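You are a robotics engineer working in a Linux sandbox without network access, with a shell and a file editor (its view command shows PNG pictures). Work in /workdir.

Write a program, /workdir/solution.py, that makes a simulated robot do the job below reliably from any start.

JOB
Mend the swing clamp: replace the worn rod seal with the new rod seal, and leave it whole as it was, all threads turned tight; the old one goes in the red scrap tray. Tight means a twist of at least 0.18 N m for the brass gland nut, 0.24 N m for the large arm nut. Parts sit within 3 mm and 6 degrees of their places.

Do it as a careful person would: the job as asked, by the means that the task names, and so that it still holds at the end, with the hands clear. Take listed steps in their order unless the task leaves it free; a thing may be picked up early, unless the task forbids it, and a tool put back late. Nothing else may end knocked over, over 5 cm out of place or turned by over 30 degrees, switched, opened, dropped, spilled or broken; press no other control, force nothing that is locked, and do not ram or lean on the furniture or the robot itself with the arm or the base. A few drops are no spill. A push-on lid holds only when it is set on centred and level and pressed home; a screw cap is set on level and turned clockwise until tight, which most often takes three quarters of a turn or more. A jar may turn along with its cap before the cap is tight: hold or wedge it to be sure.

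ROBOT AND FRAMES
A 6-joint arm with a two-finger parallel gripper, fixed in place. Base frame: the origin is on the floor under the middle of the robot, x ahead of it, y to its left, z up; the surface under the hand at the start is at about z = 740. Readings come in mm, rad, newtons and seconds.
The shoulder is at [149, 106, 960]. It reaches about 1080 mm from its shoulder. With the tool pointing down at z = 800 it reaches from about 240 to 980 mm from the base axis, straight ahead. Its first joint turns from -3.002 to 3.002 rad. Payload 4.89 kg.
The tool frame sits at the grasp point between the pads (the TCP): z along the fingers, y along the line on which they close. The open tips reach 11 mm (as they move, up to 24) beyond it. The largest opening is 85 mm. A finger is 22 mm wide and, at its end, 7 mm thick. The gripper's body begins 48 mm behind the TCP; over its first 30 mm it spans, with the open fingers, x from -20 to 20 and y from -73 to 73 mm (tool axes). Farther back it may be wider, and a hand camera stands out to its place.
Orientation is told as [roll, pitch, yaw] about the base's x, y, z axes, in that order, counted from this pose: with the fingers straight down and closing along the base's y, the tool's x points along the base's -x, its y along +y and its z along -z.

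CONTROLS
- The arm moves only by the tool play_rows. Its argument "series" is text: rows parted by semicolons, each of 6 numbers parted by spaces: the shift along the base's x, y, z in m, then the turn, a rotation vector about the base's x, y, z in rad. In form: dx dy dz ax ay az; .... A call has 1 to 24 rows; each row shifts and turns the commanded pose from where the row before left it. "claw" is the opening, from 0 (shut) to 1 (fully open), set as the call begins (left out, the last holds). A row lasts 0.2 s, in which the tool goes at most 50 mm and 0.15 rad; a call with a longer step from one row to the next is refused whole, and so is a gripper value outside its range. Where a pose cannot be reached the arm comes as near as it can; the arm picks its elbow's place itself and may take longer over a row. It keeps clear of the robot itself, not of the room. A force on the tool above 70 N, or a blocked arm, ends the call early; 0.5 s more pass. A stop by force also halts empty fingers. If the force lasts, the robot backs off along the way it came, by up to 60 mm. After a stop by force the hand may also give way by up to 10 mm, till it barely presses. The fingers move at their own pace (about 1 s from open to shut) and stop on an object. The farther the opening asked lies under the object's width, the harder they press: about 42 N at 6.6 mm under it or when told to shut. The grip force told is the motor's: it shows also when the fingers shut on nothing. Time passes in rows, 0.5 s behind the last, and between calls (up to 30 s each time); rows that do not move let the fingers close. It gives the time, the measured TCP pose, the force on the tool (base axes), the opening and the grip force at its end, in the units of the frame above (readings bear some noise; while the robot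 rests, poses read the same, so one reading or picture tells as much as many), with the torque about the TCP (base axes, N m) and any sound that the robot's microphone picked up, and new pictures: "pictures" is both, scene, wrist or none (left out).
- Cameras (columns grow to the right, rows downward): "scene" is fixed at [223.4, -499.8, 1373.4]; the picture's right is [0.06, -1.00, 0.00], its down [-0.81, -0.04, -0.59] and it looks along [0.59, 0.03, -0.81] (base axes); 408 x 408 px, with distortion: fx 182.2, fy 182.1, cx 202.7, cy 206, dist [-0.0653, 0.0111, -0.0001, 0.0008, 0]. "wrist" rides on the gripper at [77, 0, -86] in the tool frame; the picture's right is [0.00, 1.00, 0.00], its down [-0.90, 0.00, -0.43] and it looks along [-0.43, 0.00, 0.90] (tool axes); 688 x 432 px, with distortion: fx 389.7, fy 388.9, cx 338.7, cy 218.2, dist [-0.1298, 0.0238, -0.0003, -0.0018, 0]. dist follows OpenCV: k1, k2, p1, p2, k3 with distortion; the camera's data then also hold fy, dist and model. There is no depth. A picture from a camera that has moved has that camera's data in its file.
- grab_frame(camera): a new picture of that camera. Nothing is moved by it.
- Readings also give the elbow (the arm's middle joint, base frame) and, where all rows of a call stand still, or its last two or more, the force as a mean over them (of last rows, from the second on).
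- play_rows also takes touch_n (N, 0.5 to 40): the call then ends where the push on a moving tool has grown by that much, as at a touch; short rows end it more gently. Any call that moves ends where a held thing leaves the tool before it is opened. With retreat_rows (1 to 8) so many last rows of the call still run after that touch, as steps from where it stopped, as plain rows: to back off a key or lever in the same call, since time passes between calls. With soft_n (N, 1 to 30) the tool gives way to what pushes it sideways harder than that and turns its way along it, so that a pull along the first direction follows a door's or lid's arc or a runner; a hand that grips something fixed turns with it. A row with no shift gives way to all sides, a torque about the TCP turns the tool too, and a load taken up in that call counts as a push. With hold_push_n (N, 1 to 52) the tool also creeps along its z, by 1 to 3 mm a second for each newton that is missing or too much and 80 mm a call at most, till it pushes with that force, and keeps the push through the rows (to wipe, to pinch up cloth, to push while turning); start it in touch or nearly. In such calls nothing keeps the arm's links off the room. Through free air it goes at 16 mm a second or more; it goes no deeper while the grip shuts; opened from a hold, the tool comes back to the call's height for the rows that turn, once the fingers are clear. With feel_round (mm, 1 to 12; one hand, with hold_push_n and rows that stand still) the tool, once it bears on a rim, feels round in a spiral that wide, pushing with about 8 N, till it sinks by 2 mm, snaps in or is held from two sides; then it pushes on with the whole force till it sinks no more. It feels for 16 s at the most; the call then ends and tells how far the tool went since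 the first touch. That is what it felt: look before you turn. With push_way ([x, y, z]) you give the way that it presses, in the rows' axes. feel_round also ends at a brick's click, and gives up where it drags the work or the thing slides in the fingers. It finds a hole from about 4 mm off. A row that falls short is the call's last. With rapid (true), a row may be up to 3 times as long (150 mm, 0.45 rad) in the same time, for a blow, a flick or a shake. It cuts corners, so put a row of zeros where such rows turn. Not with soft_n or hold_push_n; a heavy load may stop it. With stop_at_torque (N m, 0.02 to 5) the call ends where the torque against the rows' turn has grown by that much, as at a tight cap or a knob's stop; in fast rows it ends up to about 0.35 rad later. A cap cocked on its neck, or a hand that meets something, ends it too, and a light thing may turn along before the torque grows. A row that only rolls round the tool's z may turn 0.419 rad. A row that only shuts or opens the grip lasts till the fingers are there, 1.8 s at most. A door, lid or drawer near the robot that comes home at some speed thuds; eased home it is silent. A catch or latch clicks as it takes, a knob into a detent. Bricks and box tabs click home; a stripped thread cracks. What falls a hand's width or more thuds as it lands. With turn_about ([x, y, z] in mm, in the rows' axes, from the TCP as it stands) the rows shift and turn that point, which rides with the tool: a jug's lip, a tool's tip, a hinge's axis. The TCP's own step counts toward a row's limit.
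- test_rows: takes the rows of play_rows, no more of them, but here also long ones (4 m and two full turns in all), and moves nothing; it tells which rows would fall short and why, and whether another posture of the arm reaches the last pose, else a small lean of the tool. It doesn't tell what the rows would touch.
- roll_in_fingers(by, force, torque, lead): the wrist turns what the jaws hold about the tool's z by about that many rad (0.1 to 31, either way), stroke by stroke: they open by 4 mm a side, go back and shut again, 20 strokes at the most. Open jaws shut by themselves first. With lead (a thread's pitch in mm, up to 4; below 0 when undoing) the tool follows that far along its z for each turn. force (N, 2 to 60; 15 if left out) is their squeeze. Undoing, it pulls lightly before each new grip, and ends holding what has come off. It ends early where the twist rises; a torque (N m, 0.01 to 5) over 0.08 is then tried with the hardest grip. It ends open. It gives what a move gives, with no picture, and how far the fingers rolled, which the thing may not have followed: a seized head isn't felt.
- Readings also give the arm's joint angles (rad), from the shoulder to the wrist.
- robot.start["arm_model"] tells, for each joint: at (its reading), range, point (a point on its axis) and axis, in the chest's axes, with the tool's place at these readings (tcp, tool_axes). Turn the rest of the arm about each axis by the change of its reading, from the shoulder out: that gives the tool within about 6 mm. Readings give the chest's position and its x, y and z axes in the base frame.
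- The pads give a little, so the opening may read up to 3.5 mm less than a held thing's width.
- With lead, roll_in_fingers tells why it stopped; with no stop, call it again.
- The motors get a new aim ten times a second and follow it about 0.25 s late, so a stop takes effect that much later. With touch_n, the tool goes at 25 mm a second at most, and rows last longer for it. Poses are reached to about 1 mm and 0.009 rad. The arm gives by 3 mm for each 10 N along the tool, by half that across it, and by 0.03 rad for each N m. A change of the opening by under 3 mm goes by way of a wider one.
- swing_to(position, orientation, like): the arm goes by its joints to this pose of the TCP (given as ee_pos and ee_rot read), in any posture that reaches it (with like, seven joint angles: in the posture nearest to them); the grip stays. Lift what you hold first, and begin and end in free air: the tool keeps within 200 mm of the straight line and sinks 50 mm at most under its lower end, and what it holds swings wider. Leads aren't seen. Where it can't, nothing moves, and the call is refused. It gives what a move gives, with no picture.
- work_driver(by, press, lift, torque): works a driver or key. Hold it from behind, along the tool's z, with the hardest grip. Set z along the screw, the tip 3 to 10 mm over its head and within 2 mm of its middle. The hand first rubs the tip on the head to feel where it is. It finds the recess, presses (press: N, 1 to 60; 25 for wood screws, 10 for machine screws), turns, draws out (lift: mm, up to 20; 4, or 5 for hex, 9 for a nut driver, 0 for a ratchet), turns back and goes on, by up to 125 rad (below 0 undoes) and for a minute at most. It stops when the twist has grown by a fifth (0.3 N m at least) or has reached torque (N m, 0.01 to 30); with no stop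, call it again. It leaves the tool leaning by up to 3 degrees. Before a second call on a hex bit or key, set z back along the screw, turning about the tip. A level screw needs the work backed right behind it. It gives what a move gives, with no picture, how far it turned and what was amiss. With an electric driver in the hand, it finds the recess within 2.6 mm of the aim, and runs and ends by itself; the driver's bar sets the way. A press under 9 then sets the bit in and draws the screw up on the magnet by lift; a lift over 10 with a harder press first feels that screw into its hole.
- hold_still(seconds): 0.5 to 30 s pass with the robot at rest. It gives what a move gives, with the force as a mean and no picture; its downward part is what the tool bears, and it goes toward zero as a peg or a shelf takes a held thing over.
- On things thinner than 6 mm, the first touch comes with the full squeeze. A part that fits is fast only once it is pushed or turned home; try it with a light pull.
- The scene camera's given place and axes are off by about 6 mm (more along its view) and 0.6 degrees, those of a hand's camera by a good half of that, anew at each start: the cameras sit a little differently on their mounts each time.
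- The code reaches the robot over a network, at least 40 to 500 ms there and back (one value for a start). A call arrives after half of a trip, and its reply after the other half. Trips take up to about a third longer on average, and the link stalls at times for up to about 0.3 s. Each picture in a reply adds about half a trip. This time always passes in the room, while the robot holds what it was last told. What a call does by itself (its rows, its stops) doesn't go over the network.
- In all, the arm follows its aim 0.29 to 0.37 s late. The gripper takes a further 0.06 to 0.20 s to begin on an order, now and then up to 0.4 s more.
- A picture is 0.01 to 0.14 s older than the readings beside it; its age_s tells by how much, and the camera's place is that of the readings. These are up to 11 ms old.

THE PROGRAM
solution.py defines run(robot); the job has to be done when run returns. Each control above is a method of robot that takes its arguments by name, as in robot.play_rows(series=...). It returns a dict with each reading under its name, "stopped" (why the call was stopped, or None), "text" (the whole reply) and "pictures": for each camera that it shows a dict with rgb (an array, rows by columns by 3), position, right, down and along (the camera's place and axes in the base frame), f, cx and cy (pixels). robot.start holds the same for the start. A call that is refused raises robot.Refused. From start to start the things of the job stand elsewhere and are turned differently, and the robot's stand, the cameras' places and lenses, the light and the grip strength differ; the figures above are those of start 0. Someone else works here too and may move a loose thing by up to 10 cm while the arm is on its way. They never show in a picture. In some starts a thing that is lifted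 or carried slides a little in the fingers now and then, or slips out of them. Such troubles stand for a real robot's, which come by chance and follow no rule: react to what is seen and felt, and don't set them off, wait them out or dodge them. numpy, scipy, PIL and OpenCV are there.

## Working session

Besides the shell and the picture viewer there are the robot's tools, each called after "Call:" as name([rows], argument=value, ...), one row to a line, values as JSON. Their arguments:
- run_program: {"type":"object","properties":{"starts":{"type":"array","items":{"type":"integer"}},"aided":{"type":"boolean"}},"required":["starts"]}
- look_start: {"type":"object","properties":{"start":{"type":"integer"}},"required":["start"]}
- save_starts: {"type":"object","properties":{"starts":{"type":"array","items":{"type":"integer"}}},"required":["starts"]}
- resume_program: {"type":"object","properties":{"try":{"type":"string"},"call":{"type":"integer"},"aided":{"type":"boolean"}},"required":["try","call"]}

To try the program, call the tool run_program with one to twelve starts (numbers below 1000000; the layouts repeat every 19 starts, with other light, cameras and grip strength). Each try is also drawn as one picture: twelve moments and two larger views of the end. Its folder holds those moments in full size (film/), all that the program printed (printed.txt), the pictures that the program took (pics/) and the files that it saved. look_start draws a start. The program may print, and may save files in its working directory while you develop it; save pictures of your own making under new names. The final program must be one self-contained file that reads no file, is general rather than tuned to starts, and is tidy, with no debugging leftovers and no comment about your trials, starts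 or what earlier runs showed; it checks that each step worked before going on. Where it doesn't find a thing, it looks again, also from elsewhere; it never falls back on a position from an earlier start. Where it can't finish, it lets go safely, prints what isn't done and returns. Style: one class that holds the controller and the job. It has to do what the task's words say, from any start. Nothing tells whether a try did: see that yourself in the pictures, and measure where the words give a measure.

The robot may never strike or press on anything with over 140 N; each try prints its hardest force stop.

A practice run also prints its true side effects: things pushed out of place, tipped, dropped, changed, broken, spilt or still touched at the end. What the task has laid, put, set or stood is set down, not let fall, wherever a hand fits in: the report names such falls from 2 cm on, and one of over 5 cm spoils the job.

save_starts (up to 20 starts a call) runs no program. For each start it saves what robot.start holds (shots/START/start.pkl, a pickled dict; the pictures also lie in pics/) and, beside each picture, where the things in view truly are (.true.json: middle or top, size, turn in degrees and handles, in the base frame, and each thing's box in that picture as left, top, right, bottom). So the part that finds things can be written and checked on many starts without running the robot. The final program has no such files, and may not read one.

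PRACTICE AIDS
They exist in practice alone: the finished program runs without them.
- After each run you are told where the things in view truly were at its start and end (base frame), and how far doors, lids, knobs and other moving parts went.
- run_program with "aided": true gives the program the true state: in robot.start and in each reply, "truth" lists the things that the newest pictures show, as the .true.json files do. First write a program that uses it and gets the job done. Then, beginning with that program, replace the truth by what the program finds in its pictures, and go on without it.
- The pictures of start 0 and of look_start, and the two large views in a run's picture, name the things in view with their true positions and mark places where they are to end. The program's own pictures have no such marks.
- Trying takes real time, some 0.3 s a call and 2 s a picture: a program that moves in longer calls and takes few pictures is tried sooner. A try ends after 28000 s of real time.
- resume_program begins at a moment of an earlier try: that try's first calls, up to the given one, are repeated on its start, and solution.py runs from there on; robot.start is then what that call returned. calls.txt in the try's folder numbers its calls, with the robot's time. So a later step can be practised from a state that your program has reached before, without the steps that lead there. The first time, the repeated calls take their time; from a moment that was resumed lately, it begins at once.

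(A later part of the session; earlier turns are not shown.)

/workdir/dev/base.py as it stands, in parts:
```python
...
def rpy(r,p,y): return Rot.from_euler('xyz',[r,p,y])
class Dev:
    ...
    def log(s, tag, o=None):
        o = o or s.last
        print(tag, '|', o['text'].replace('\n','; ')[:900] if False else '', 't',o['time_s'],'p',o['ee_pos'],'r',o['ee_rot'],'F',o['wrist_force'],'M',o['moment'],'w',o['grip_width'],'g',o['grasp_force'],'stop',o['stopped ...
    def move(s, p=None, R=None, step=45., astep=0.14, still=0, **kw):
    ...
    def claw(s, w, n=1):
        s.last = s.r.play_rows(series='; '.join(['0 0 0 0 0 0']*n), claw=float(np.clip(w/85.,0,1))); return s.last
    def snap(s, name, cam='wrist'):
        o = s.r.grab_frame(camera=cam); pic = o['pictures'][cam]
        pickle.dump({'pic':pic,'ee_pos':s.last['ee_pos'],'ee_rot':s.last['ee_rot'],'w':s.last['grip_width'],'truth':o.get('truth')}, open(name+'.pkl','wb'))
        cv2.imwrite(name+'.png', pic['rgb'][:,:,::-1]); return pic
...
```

Call:
run_program(starts=[0], aided=true)

```text
start 0: the program ran to its end; ended at 62 s after 42 calls; force stops 0; side effects: none; picture: runs/003_start0/film.png
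truly, at the start (base frame, mm): new rod seal middle [806.0, -373.0, 749.0], turned 136.0 degrees; gland plate middle [790.0, -220.0, 815.0], turned -90.0 degrees; clamp arm middle [755.0, -220.0, 871.0], turned -90.0 degrees; brass gland nut middle [790.0, -174.0, 833.0], turned -90.0 degrees; brass gland nut middle [790.0, -266.0, 833.0], turned -90.0 degrees; large arm nut middle [790.0, -220.0, 893.0], turned -90.0 degrees; scrap top [810.0, 20.0, 744.0], turned -90.0 degrees
truly, at the end (base frame, mm): new rod seal middle [806.0, -373.0, 749.0], turned 136.0 degrees; gland plate middle [790.0, -220.0, 815.0], turned -90.0 degrees; clamp arm middle [755.0, -220.0, 871.0], turned -90.0 degrees; brass gland nut middle [790.0, -174.0, 833.0], turned -90.0 degrees; brass gland nut middle [790.0, -266.0, 833.0], turned -90.0 degrees; large arm nut middle [790.0, -220.0, 893.0], turned -90.0 degrees; scrap top [810.0, 20.0, 744.0], turned -90.0 degrees; red scrap tray middle [810.0, 20.0, 755.0], turned -90.0 degrees; leaflet middle [1088.0, -140.0, 873.0], turned -90.0 degrees
.0, 0.0], [0.0, 0.0, 1.0]]
card |  t 4.4 p [779.8, -99.8, 1040.4] r [0.002, -0.496, -0.002] F [-0.2, 0.3, 0.0] M [-0.02, 0.0, -0.02] w 85.1 g 0.0 stop None {'mean force': [0.23, 0.46, 0.45], "joints allow a turn about the tool's z of": [3.316, -2.618]}
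card |  t 6.8 p [780.0, -219.9, 1040.2] r [0.002, -0.503, -0.002] F [-0.4, 0.5, 0.1] M [0.02, 0.0, -0.04] w 85.1 g 0.1 stop None {'mean force': [0.17, -0.44, 0.25], "joints allow a turn about the tool's z of": [3.491, -2.443]}
card |  t 9.3 p [779.3, -330.6, 1040.6] r [0.002, -0.503, -0.002] F [0.3, -0.5, 0.1] M [0.0, -0.01, 0.0] w 85.1 g 0.1 stop None {'mean force': [-0.15, -0.59, -0.04], "joints allow a turn about the tool's z of": [3.665, -2.269]}
v |  t 15.8 p [768.4, -220.7, 961.6] r [0.0, -0.002, -0.003] F [-0.3, -0.7, -0.1] M [0.01, 0.0, 0.02] w 85.1 g 0.1 stop None {'mean force': [0.44, -0.23, -0.42], "joints allow a turn about the tool's z of": [3.491, -2.443]}
v |  t 21.5 p [702.8, -219.3, 928.3] r [0.0, -0.602, -0.004] F [0.4, -0.1, 0.6] M [0.02, 0.0, 0.03] w 85.1 g 0.1 stop None {'mean force': [0.51, 0.0, -0.38], "joints allow a turn about the tool's z of": [3.491, -2.443]}
v |  t 27.7 p [729.4, -281.3, 928.6] r [-0.002, -0.602, 0.801] F [0.6, -0.5, 0.2] M [0.0, -0.02, 0.01] w 85.1 g 0.0 stop None {'mean force': [0.09, -0.26, -0.59], "joints allow a turn about the tool's z of": [4.538, -1.396]}
v |  t 34.0 p [787.5, -305.1, 927.6] r [0.0, -0.601, 1.553] F [-0.2, 0.6, 1.0] M [-0.01, 0.01, 0.02] w 85.1 g 0.0 stop None {'mean force': [0.33, -0.19, -1.15], "joints allow a turn about the tool's z of": [5.411, -0.698]}
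v |  t 39.9 p [788.9, -240.4, 960.7] r [-0.012, 0.002, 1.555] F [-0.3, -0.4, -0.6] M [0.01, 0.04, 0.01] w 85.1 g 0.0 stop None {'mean force': [0.22, 0.14, -0.28], "joints allow a turn about the tool's z of": [5.061, -0.873]}
v |  t 48.2 p [727.3, -156.4, 929.2] r [0.0, -0.599, -0.811] F [-0.1, 0.0, -0.1] M [-0.01, -0.02, 0.0] w 85.1 g 0.0 stop None {'mean force': [0.23, -0.16, -0.03], "joints allow a turn about the tool's z of": [2.618, -3.316]}
v |  t 54.3 p [786.8, -132.8, 927.9] r [0.002, -0.599, -1.588] F [-0.1, -0.5, 0.4] M [-0.01, 0.0, 0.02] w 85.1 g 0.0 stop None {'mean force': [0.11, 0.01, -0.53], "joints allow a turn about the tool's z of": [1.571, -4.363]}
v |  t 60.2 p [787.0, -195.8, 960.7] r [-0.011, 0.0, -1.581] F [-0.2, -0.1, -0.5] M [0.02, 0.01, -0.01] w 85.1 g 0.0 stop None {'mean force': [0.43, -0.15, -0.95], "joints allow a turn about the tool's z of": [1.92, -4.189]}
```

```bash
cd /workdir; ls runs/003_start0 runs/003_start0/*/ | head -80; head -20 runs/003_start0/printed.txt; head -5 runs/003_start0/calls.txt; cat > dev/mont.py <<'EOF'
import sys,cv2,numpy as np
out,cols,scale=sys.argv[1],int(sys.argv[2]),float(sys.argv[3])
ims=[]
for f in sys.argv[4:]:
    im=cv2.imread(f)
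    if im is None: continue
    im=cv2.resize(im,None,fx=scale,fy=scale,interpolation=cv2.INTER_CUBIC if scale>1 else cv2.INTER_AREA)
    cv2.putText(im,'/'.join(f.split('/')[-2:])[:-4],(4,14),0,0.45,(255,255,0),1,cv2.LINE_AA);ims.append(im)
h=max(i.shape[0] for i in ims);w=max(i.shape[1] for i in ims)
ims=[cv2.copyMakeBorder(i,0,h-i.shape[0],0,w-i.shape[1],0) for i in ims]
while len(ims)%cols: ims.append(ims[0]*0)
cv2.imwrite(out,np.vstack([np.hstack(ims[i:i+cols]) for i in range(0,len(ims),cols)]))
EOF
cd runs/003_start0; python3 ../../dev/mont.py ../../pics/m.png 2 1 c?.png; python3 -c "
import cv2
im=cv2.imread('card1.png')[::-1,::-1]; im0=cv2.imread('card0.png')[::-1,::-1]
import numpy as np
cv2.imwrite('../../pics/card.png',cv2.resize(im0,None,fx=2,fy=2,interpolation=cv2.INTER_CUBIC))"
```

```text
runs/003_start0:
c0.pkl
c0.png
c1.pkl
c1.png
c2.pkl
c2.png
c3.pkl
c3.png
c4.pkl
c4.png
c5.pkl
c5.png
c6.pkl
c6.png
c7.pkl
c7.png
calls.txt
card0.pkl
card0.png
card1.pkl
card1.png
card2.pkl
card2.png
film
film.png
pics
printed.txt
solution.py
v0.pkl
v0.png

runs/003_start0/film/:
00_0s.png
01_7s.png
02_13s.png
03_20s.png
04_26s.png
05_32s.png
06_32s.png
07_38s.png
08_46s.png
09_52s.png
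10_58s.png
11_62s.png

runs/003_start0/pics/:
000_scene.json
000_scene.png
000_wrist.json
000_wrist.png
002_wrist.json
002_wrist.png
004_wrist.json
004_wrist.png
007_wrist.json
007_wrist.png
009_wrist.json
009_wrist.png
015_wrist.json
015_wrist.png
020_wrist.json
020_wrist.png
025_wrist.json
025_wrist.png
030_wrist.json
030_wrist.png
035_wrist.json
035_wrist.png
040_wrist.json
040_wrist.png
045_wrist.json
045_wrist.png
050_wrist.json
050_wrist.png
a |  t 1.7 p [700.0, -218.1, 1080.1] r [-0.002, 0.002, 0.0] F [0.8, 0.1, -0.2] M [-0.05, 0.01, -0.02] w 85.1 g 0.0 stop None {"joints allow a turn about the tool's z of": [3.491, -2.443]}
time_s: 1.7
ee_pos: [700.0, -218.1, 1080.1]
ee_rot: [-0.002, 0.002, 0.0]
wrist_force: [0.8, 0.1, -0.2]
moment: [-0.05, 0.01, -0.02]
grip_width: 85.1
grasp_force: 0.0
joint angles: [-0.527, 0.417, 0.0, 1.222, 1.637, 1.573, -0.527]
elbow: [211.9, -79.7, 1345.7]
joints allow a turn about the tool's z of: [3.491, -2.443]
chest position: [-0.0, -0.0, 960.1]
chest axes: [[1.0, 0.0001, 0.0], [-0.0001, 1.0, 0.0], [0.0, 0.0, 1.0]]
card |  t 4.4 p [779.8, -99.8, 1040.4] r [0.002, -0.496, -0.002] F [-0.2, 0.3, 0.0] M [-0.02, 0.0, -0.02] w 85.1 g 0.0 stop None {'mean force': [0.23, 0.46, 0.45], "joints allow a turn about the tool's z of": [3.316, -2.618]}
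card |  t 6.8 p [780.0, -219.9, 1040.2] r [0.002, -0.503, -0.002] F [-0.4, 0.5, 0.1] M [0.02, 0.0, -0.04] w 85.1 g 0.1 stop None {'mean force': [0.17, -0.44, 0.25], "joints allow a turn about the tool's z of": [3.491, -2.443]}
card |  t 9.3 p [779.3, -330.6, 1040.6] r [0.002, -0.503, -0.002] F [0.3, -0.5, 0.1] M [0.0, -0.01, 0.0] w 85.1 g 0.1 stop None {'mean force': [-0.15, -0.59, -0.04], "joints allow a turn about the tool's z of": [3.665, -2.269]}
v |  t 15.8 p [768.4, -220.7, 961.6] r [0.0, -0.002, -0.003] F [-0.3, -0.7, -0.1] M [0.01, 0.0, 0.02] w 85.1 g 0.1 stop None {'mean force': [0.44, -0.23, -0.42], "joints allow a turn about the tool's z of": [3.491, -2.443]}
v |  t 21.5 p [702.8, -219.3, 928.3] r [0.0, -0.602, -0.004] F [0.4, -0.1, 0.6] M [0.02, 0.0, 0.03] w 85.1 g 0.1 stop None {'mean force': [0.51, 0.0, -0.38], "joints allow a turn about the tool's z of": [3.491, -2.443]}
v |  t 27.7 p [729.4, -281.3, 928.6] r [-0.002, -0.602, 0.801] F [0.6, -0.5, 0.2] M [0.0, -0.02, 0.01] w 85.1 g 0.0 stop None {'mean force': [0.09, -0.26, -0.59], "joints allow a turn about the tool's z of": [4.538, -1.396]}
v |  t 34.0 p [787.5, -305.1, 927.6] r [0.0, -0.601, 1.553] F [-0.2, 0.6, 1.0] M [-0.01, 0.01, 0.02] w 85.1 g 0.0 stop None {'mean force': [0.33, -0.19, -1.15], "joints allow a turn about the tool's z of": [5.411, -0.698]}
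1 1.7 s play_rows
2 2.1 s grab_frame
3 4.4 s play_rows
4 4.7 s grab_frame
5 6.8 s play_rows
```

View /workdir/pics/m.png

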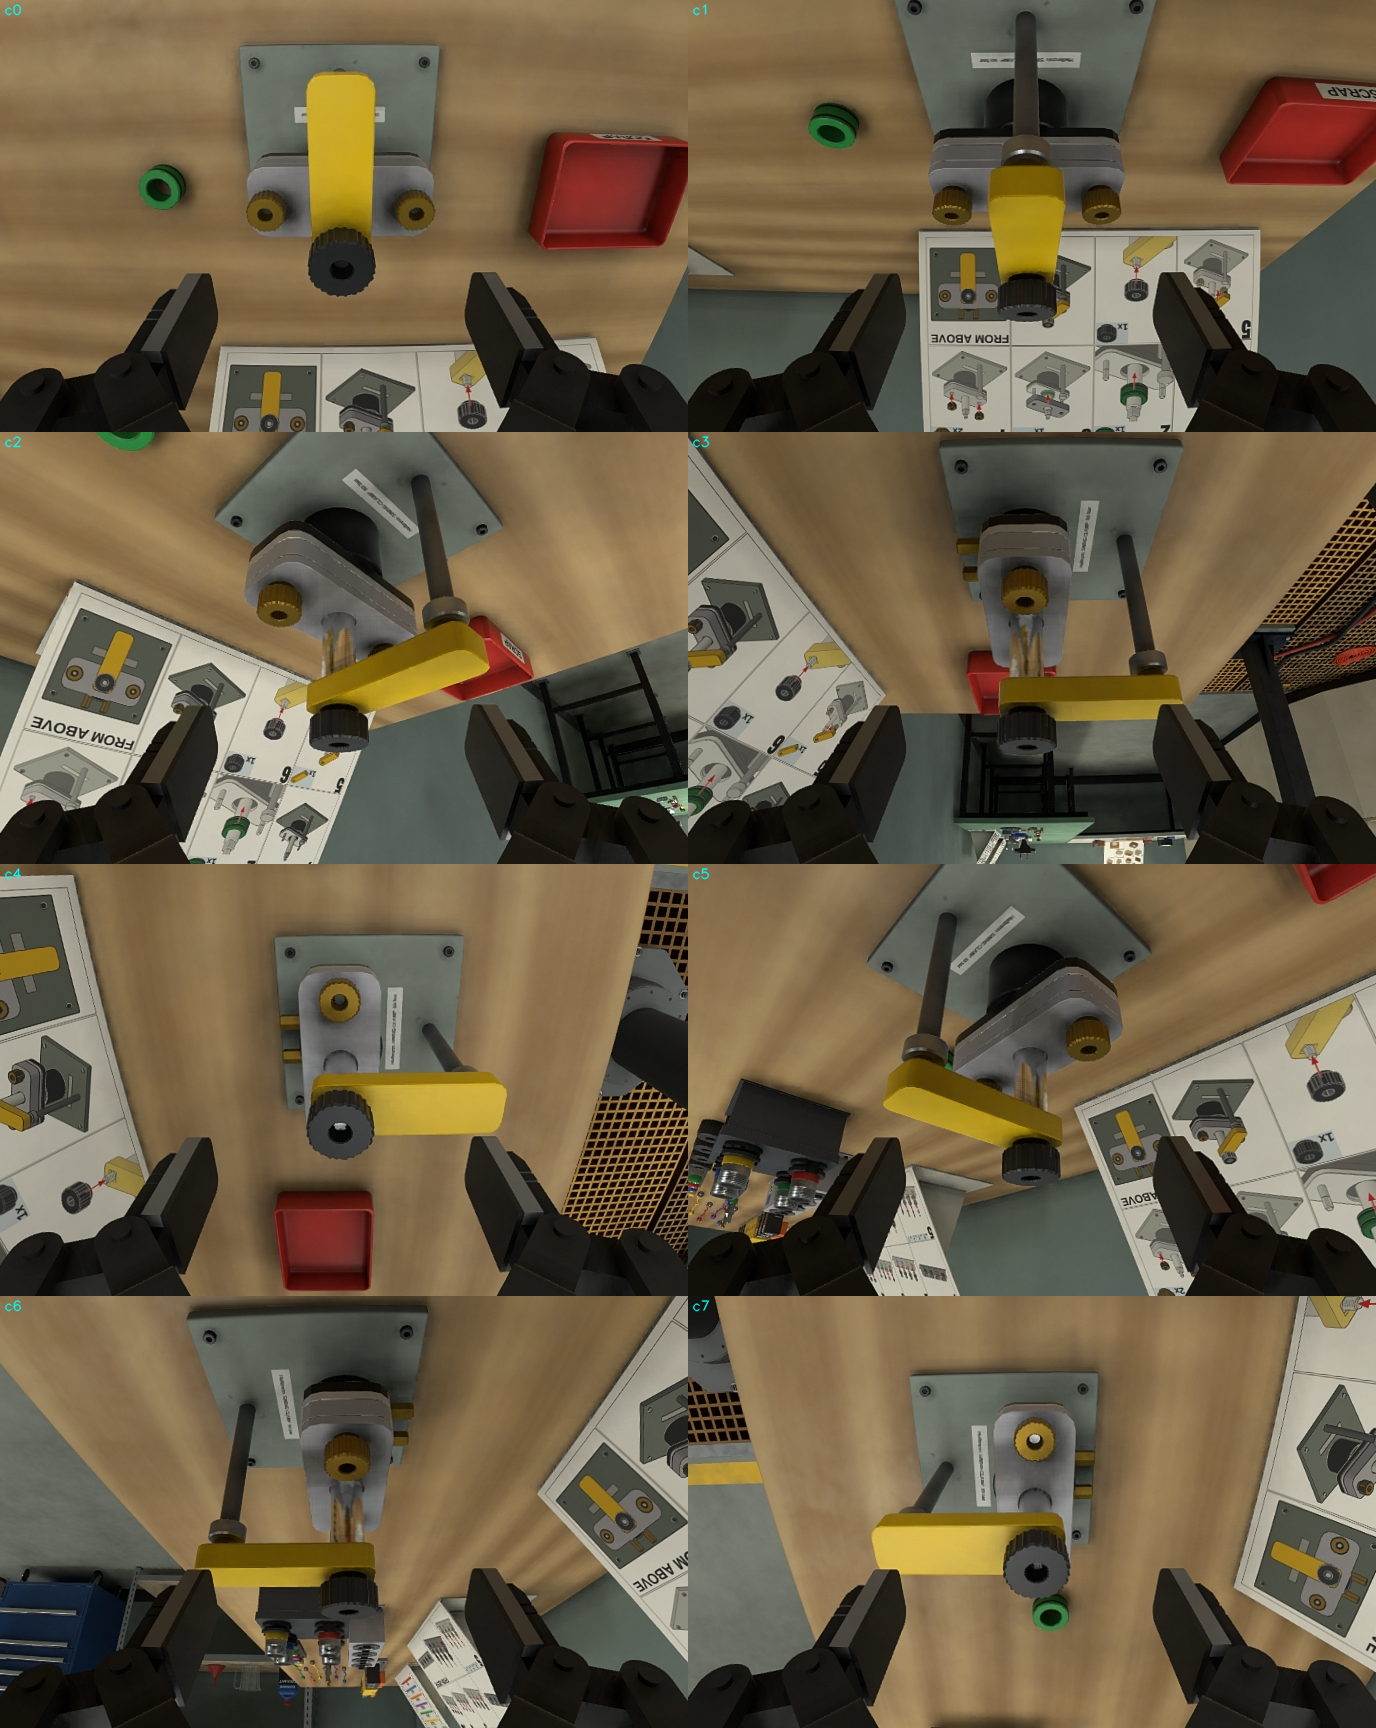

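View /workdir/pics/card.png

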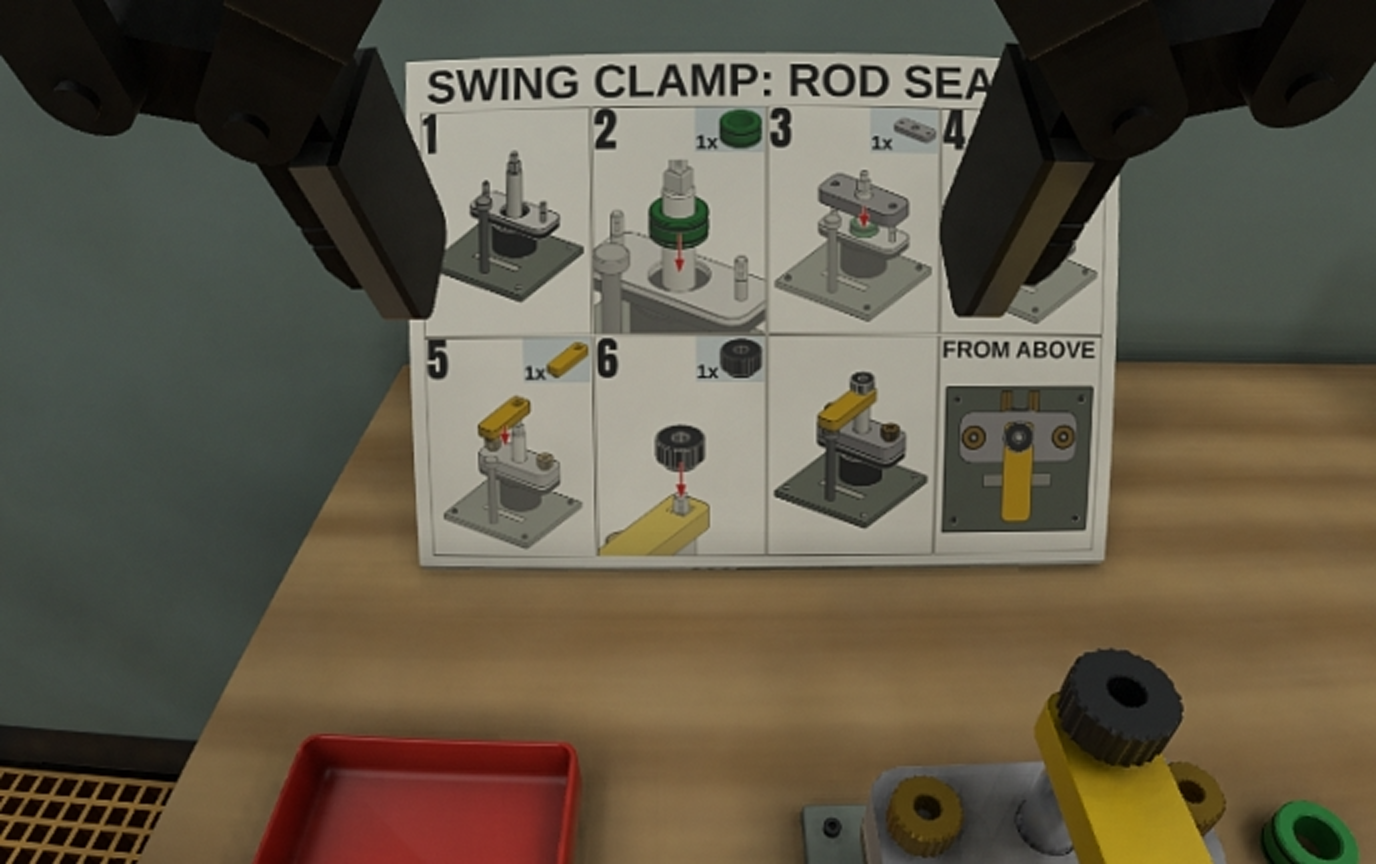

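```bash
cd /workdir; cat > dev/e2.py <<'EOF'
def run(robot):
    d = Dev(robot)
    C = np.array([790,-220,0.])
    d.move([800,-160,1080], rpy(0,-0.6,0))
    for i,(y,z) in enumerate(((-60,930),(-140,930),(-220,930))):
        d.move([930,y,z+60], rpy(0,-0.6,0),still=2); d.log('card'); d.snap('card%d'%i)
    d.move([800,-220,1080], rpy(0,0,0))
    d.claw(50)
    d.move(C+[0,0,950],still=3); d.log('above'); d.snap('a0')
    d.move(C+[0,0,910],step=15,still=3); d.log('at'); d.snap('a1')
    d.claw(0); d.log('shut'); d.snap('a2')
    d.claw(40); d.log('open')
    for k in range(3):
        d.last = robot.roll_in_fingers(by=-6.28, force=30, torque=1.0, lead=-1.5); print(d.last['text']); d.log('roll'); d.snap('r%d'%k)
EOF
cat dev/base.py dev/e2.py > solution.py
```

```text
(no output)
```

Call:
run_program(starts=[0], aided=true)

```text
start 0: the program ran to its end; ended at 143 s after 22 calls; force stops 0; side effects: none; picture: runs/004_start0/film.png
truly, at the start (base frame, mm): new rod seal middle [806.0, -373.0, 749.0], turned 136.0 degrees; gland plate middle [790.0, -220.0, 815.0], turned -90.0 degrees; clamp arm middle [755.0, -220.0, 871.0], turned -90.0 degrees; brass gland nut middle [790.0, -174.0, 833.0], turned -90.0 degrees; brass gland nut middle [790.0, -266.0, 833.0], turned -90.0 degrees; large arm nut middle [790.0, -220.0, 893.0], turned -90.0 degrees; scrap top [810.0, 20.0, 744.0], turned -90.0 degrees
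truly, at the end (base frame, mm): new rod seal middle [806.0, -373.0, 749.0], turned 136.0 degrees; gland plate middle [790.0, -220.0, 815.0], turned -90.0 degrees; clamp arm middle [755.0, -220.0, 871.0], turned -90.0 degrees; brass gland nut middle [790.0, -174.0, 833.0], turned -90.0 degrees; brass gland nut middle [790.0, -266.0, 833.0], turned -90.0 degrees; large arm nut middle [790.0, -220.0, 897.0], turned -90.0 degrees; scrap top [810.0, 20.0, 744.0], turned -90.0 degrees; red scrap tray middle [810.0, 20.0, 755.0], turned -90.0 degrees; leaflet middle [1088.0, -140.0, 873.0], turned -90.0 degrees; red-ringed chuck middle [765.0, -605.0, 803.0], turned -90.0 degrees; yellow-ringed chuck middle [685.0, -605.0, 803.0], turned 0.0 degrees
.3] M [0.02, 0.02, 0.02] w 50.6 g 0.0 stop None {'mean force': [0.03, 0.11, -0.25], "joints allow a turn about the tool's z of": [3.491, -2.443]}
shut |  t 20.1 p [790.4, -220.4, 910.0] r [0.002, 0.004, 0.003] F [0.0, 0.7, 0.7] M [-0.1, -0.05, 0.01] w 32.0 g 41.6 stop None {'mean force': [0.06, 0.24, 0.24], "joints allow a turn about the tool's z of": [3.491, -2.443]}
open |  t 22.2 p [790.4, -220.3, 910.0] r [0.002, 0.004, 0.003] F [0.6, -0.4, -0.6] M [-0.04, 0.02, -0.02] w 40.1 g 0.0 stop None {'mean force': [0.13, 0.04, -0.13], "joints allow a turn about the tool's z of": [3.491, -2.443]}
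time_s: 61.2
ee_pos: [789.9, -220.5, 911.5]
ee_rot: [0.012, 0.0, -0.002]
wrist_force: [0.6, -0.9, -0.4]
mean force: [0.02, 0.08, 0.1]
moment: [0.04, 0.01, -0.01]
grip_width: 48.1
grasp_force: 0.0
joint angles: [-0.473, 0.719, 0.0, 1.178, 1.892, 1.559, -0.473]
elbow: [314.5, -120.5, 1279.1]
chest position: [-0.0, -0.0, 960.1]
chest axes: [[1.0, 0.0, 0.0], [0.0, 1.0, 0.0], [0.0, 0.0, 1.0]]
fingers rolled: -6.283
strokes: 4
roll |  t 61.2 p [789.9, -220.5, 911.5] r [0.012, 0.0, -0.002] F [0.6, -0.9, -0.4] M [0.04, 0.01, -0.01] w 48.1 g 0.0 stop None {'mean force': [0.02, 0.08, 0.1], 'fingers rolled': -6.283, 'strokes': 4}
time_s: 100.9
ee_pos: [789.9, -220.8, 912.9]
ee_rot: [0.024, -0.007, -0.004]
wrist_force: [0.1, 0.5, 0.6]
mean force: [0.11, -0.02, 0.22]
moment: [0.0, -0.02, -0.01]
grip_width: 48.1
grasp_force: 0.2
joint angles: [-0.478, 0.717, 0.0, 1.176, 1.888, 1.546, -0.475]
elbow: [309.1, -122.6, 1279.3]
chest position: [-0.0, -0.0, 960.1]
chest axes: [[1.0, 0.0, 0.0], [0.0, 1.0, 0.0], [0.0, 0.0, 1.0]]
fingers rolled: -6.283
strokes: 4
roll |  t 100.9 p [789.9, -220.8, 912.9] r [0.024, -0.007, -0.004] F [0.1, 0.5, 0.6] M [0.0, -0.02, -0.01] w 48.1 g 0.2 stop None {'mean force': [0.11, -0.02, 0.22], 'fingers rolled': -6.283, 'strokes': 4}
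time_s: 142.2
ee_pos: [790.1, -220.8, 914.7]
ee_rot: [0.032, -0.011, -0.009]
wrist_force: [-0.6, 0.2, -0.3]
mean force: [0.15, 0.08, -0.07]
moment: [0.02, -0.02, 0.01]
grip_width: 48.1
grasp_force: 0.0
joint angles: [-0.482, 0.716, 0.0, 1.175, 1.885, 1.538, -0.471]
elbow: [309.5, -123.9, 1280.8]
chest position: [-0.0, -0.0, 960.1]
chest axes: [[1.0, 0.0, 0.0], [0.0, 1.0, 0.0], [0.0, 0.0, 1.0]]
fingers rolled: -6.283
strokes: 4
roll |  t 142.2 p [790.1, -220.8, 914.7] r [0.032, -0.011, -0.009] F [-0.6, 0.2, -0.3] M [0.02, -0.02, 0.01] w 48.1 g 0.0 stop None {'mean force': [0.15, 0.08, -0.07], 'fingers rolled': -6.283, 'strokes': 4}
```

```bash
cd /workdir/runs/004_start0; python3 -c "
import cv2
for n in ['card0','card1','card2']: cv2.imwrite(n+'f.png',cv2.imread(n+'.png')[::-1,::-1])
import pickle
for n in ['a2','r0','r1','r2']:
    print([x for x in pickle.load(open(n+'.pkl','rb'))['truth'] if 'large' in x['name']])
"; python3 ../../dev/mont.py ../../pics/m.png 2 1.3 card?f.png a1.png a2.png r2.png
```

```text
[{'name': 'large arm nut', 'centre': [790.0, -220.0, 893.0], 'size': [32.0, 32.0, 20.0], 'yaw': -90.0, 'tilt': 0, 'foot_top_z': [883.0, 903.0]}]
[{'name': 'large arm nut', 'centre': [790.0, -220.0, 894.0], 'size': [32.0, 32.0, 20.0], 'yaw': -90.0, 'tilt': 0, 'foot_top_z': [884.0, 904.0]}]
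[{'name': 'large arm nut', 'centre': [790.0, -220.0, 896.0], 'size': [32.0, 32.0, 20.0], 'yaw': -91.0, 'tilt': 0, 'foot_top_z': [886.0, 906.0]}]
[{'name': 'large arm nut', 'centre': [790.0, -220.0, 897.0], 'size': [32.0, 32.0, 20.0], 'yaw': -90.0, 'tilt': 0, 'foot_top_z': [887.0, 907.0]}]
```

View /workdir/pics/m.png

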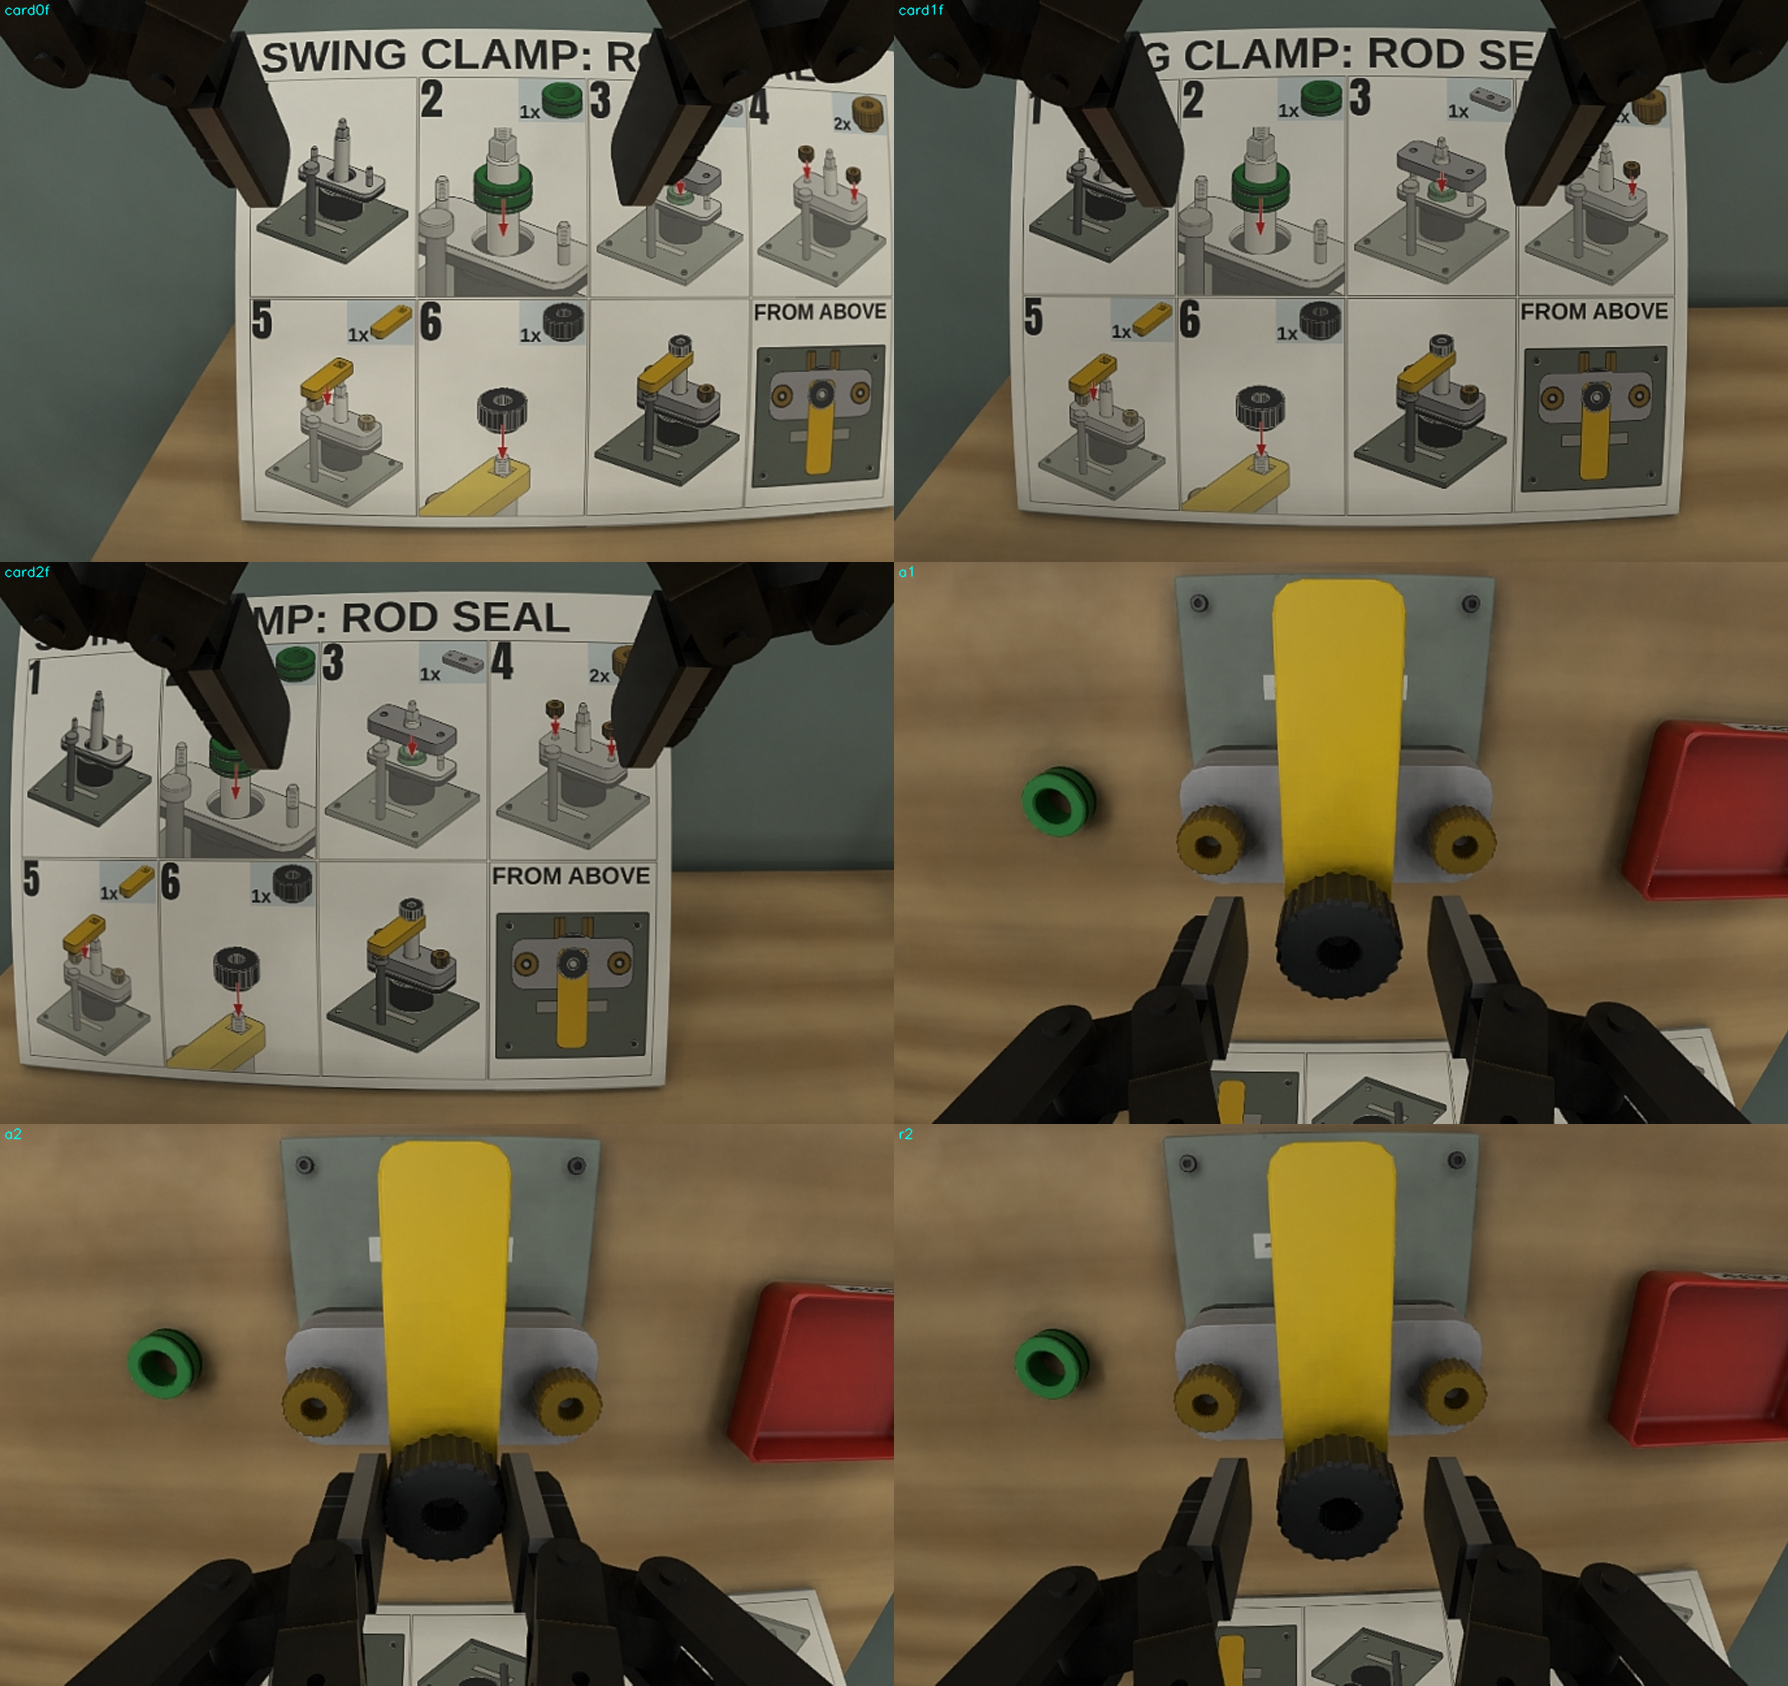

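```bash
cd /workdir; python3 - <<'EOF'
s=open('dev/base.py').read()
s=s.replace("""'truth','arm_model')})""","""'truth','arm_model',"joints allow a turn about the tool's z of")})""")
open('dev/base.py','w').write(s)
EOF
cat > dev/e3.py <<'EOF'
def run(robot):
    d = Dev(robot)
    Z='0 0 0 0 0 0'
    d.move([680,-380,900], rpy(0,0,0)); d.log('a')
    for i in range(3):
        d.last=robot.play_rows(series=Z); d.log('still')
    for a in (1.5,-1.5,0,2.0,0):
        d.move(None, rpy(0,0,a), astep=0.4); d.log('yaw %s'%a)
        d.last=robot.play_rows(series=Z+';'+Z); d.log('still')
    for a in (-0.7,0):
        d.move(None, rpy(0,a,0)); d.log('pit %s'%a)
        d.last=robot.play_rows(series=Z+';'+Z); d.log('still')
    for i in range(4):
        d.move(d.p+[0.3,0,0]); d.log('small')
    for w in (85,65,50,36,30,24,0):
        d.claw(w); d.move([680,-380,775]); 
        d.move([680,-380,745], step=2,touch_n=3); d.log('touch %s'%w)
        if w==85: print(d.last['text'])
        d.last=robot.play_rows(series=Z+';'+Z); d.log('  still')
        d.move(d.p+[0,0,-3],still=2); d.log('  press')
        d.last=robot.play_rows(series=Z+';'+Z); d.log('  still')
        d.move([680,-380,775],still=2); d.log('  up')
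EOF
cat dev/base.py dev/e3.py > solution.py
```

```text
(no output)
```

Call:
run_program(starts=[0])

```text
start 0: the program ran to its end; ended at 112 s after 71 calls; force stops 0; side effects: none; picture: runs/005_start0/film.png
truly, at the start (base frame, mm): new rod seal middle [806.0, -373.0, 749.0], turned 136.0 degrees; gland plate middle [790.0, -220.0, 815.0], turned -90.0 degrees; clamp arm middle [755.0, -220.0, 871.0], turned -90.0 degrees; brass gland nut middle [790.0, -174.0, 833.0], turned -90.0 degrees; brass gland nut middle [790.0, -266.0, 833.0], turned -90.0 degrees; large arm nut middle [790.0, -220.0, 893.0], turned -90.0 degrees; scrap top [810.0, 20.0, 744.0], turned -90.0 degrees
truly, at the end (base frame, mm): new rod seal middle [806.0, -373.0, 749.0], turned 136.0 degrees; yellow-ringed chuck middle [685.0, -605.0, 803.0], turned 0.0 degrees; red-ringed chuck middle [765.0, -605.0, 803.0], turned -90.0 degrees; blue-ringed chuck middle [685.0, -685.0, 803.0], turned 0.0 degrees; green-ringed chuck middle [765.0, -685.0, 803.0], turned -90.0 degrees; collet nut middle [650.0, -775.0, 752.0], turned -90.0 degrees; red scrap tray middle [810.0, 20.0, 755.0], turned -90.0 degrees
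t 88.3 p [680.0, -380.5, 763.3] r [0.0, 0.0, 0.002] F [-1.1, 1.1, 6.2] M [0.01, -0.02, 0.0] w 30.3 g 0.4 stop None {'mean force': [-1.47, 0.97, 6.11]}
  up |  t 89.9 p [680.0, -380.6, 774.8] r [0.002, 0.001, 0.002] F [0.5, -0.1, 0.6] M [-0.03, 0.01, -0.01] w 30.3 g 0.1 stop None {'mean force': [0.14, 0.26, 0.15]}
touch 24 |  t 94.9 p [680.2, -379.3, 764.0] r [0.002, 0.001, 0.002] F [-0.6, -0.7, -0.2] M [0.02, -0.01, 0.03] w 24.5 g 0.0 stop stopped in row 8: the force on the tool changed by as much as was asked; the commanded pose now lies on the row's line, as far along as the tool got {'stopped in row 8': "the force on the tool changed by as much as was asked; the commanded pose now lies on the row's line, as far along as the tool got"}
  still |  t 96.2 p [680.2, -379.3, 764.0] r [0.002, 0.001, 0.002] F [0.2, -0.4, 0.0] M [-0.01, 0.01, 0.0] w 24.5 g 0.1 stop None {'mean force': [0.19, -0.01, 0.38]}
  press |  t 97.8 p [680.1, -379.4, 764.0] r [0.0, 0.0, 0.002] F [-0.7, 0.5, 5.5] M [-0.03, 0.05, 0.02] w 24.5 g 0.1 stop None {'mean force': [-1.3, 1.3, 6.43]}
  still |  t 99.1 p [680.1, -379.4, 764.0] r [0.0, 0.0, 0.002] F [-1.3, 1.1, 5.4] M [-0.02, 0.0, 0.01] w 24.5 g 0.0 stop None {'mean force': [-1.37, 1.15, 6.23]}
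  up |  t 100.6 p [679.8, -380.3, 774.8] r [0.002, 0.001, 0.002] F [-0.1, -0.1, 0.3] M [-0.03, -0.02, 0.04] w 24.5 g 0.0 stop None {'mean force': [-0.29, 0.33, 0.25]}
touch 0 |  t 105.7 p [679.8, -380.4, 764.1] r [0.002, 0.001, 0.002] F [0.5, 0.4, 0.6] M [-0.01, -0.03, 0.03] w 0.0 g 31.1 stop stopped in row 8: the force on the tool changed by as much as was asked; the commanded pose now lies on the row's line, as far along as the tool got {'stopped in row 8': "the force on the tool changed by as much as was asked; the commanded pose now lies on the row's line, as far along as the tool got"}
  still |  t 107.0 p [679.9, -380.4, 764.1] r [0.002, 0.001, 0.002] F [0.6, 0.2, 0.3] M [0.03, 0.01, -0.01] w 0.0 g 30.5 stop None {'mean force': [-0.06, -0.34, 0.24]}
  press |  t 108.5 p [679.9, -380.4, 764.0] r [0.002, 0.0, 0.002] F [-2.5, 1.3, 5.1] M [0.06, -0.01, 0.01] w 0.0 g 30.9 stop None {'mean force': [-1.41, 1.15, 6.09]}
  still |  t 109.8 p [679.9, -380.4, 764.0] r [0.002, 0.0, 0.002] F [-1.5, 1.2, 6.8] M [0.04, 0.02, 0.0] w 0.0 g 31.0 stop None {'mean force': [-1.47, 1.33, 6.29]}
  up |  t 111.4 p [679.5, -380.1, 775.0] r [0.002, 0.001, 0.002] F [0.0, -0.1, -0.7] M [-0.04, 0.02, -0.01] w 0.0 g 30.7 stop None {'mean force': [-0.29, 0.07, 0.03]}
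```

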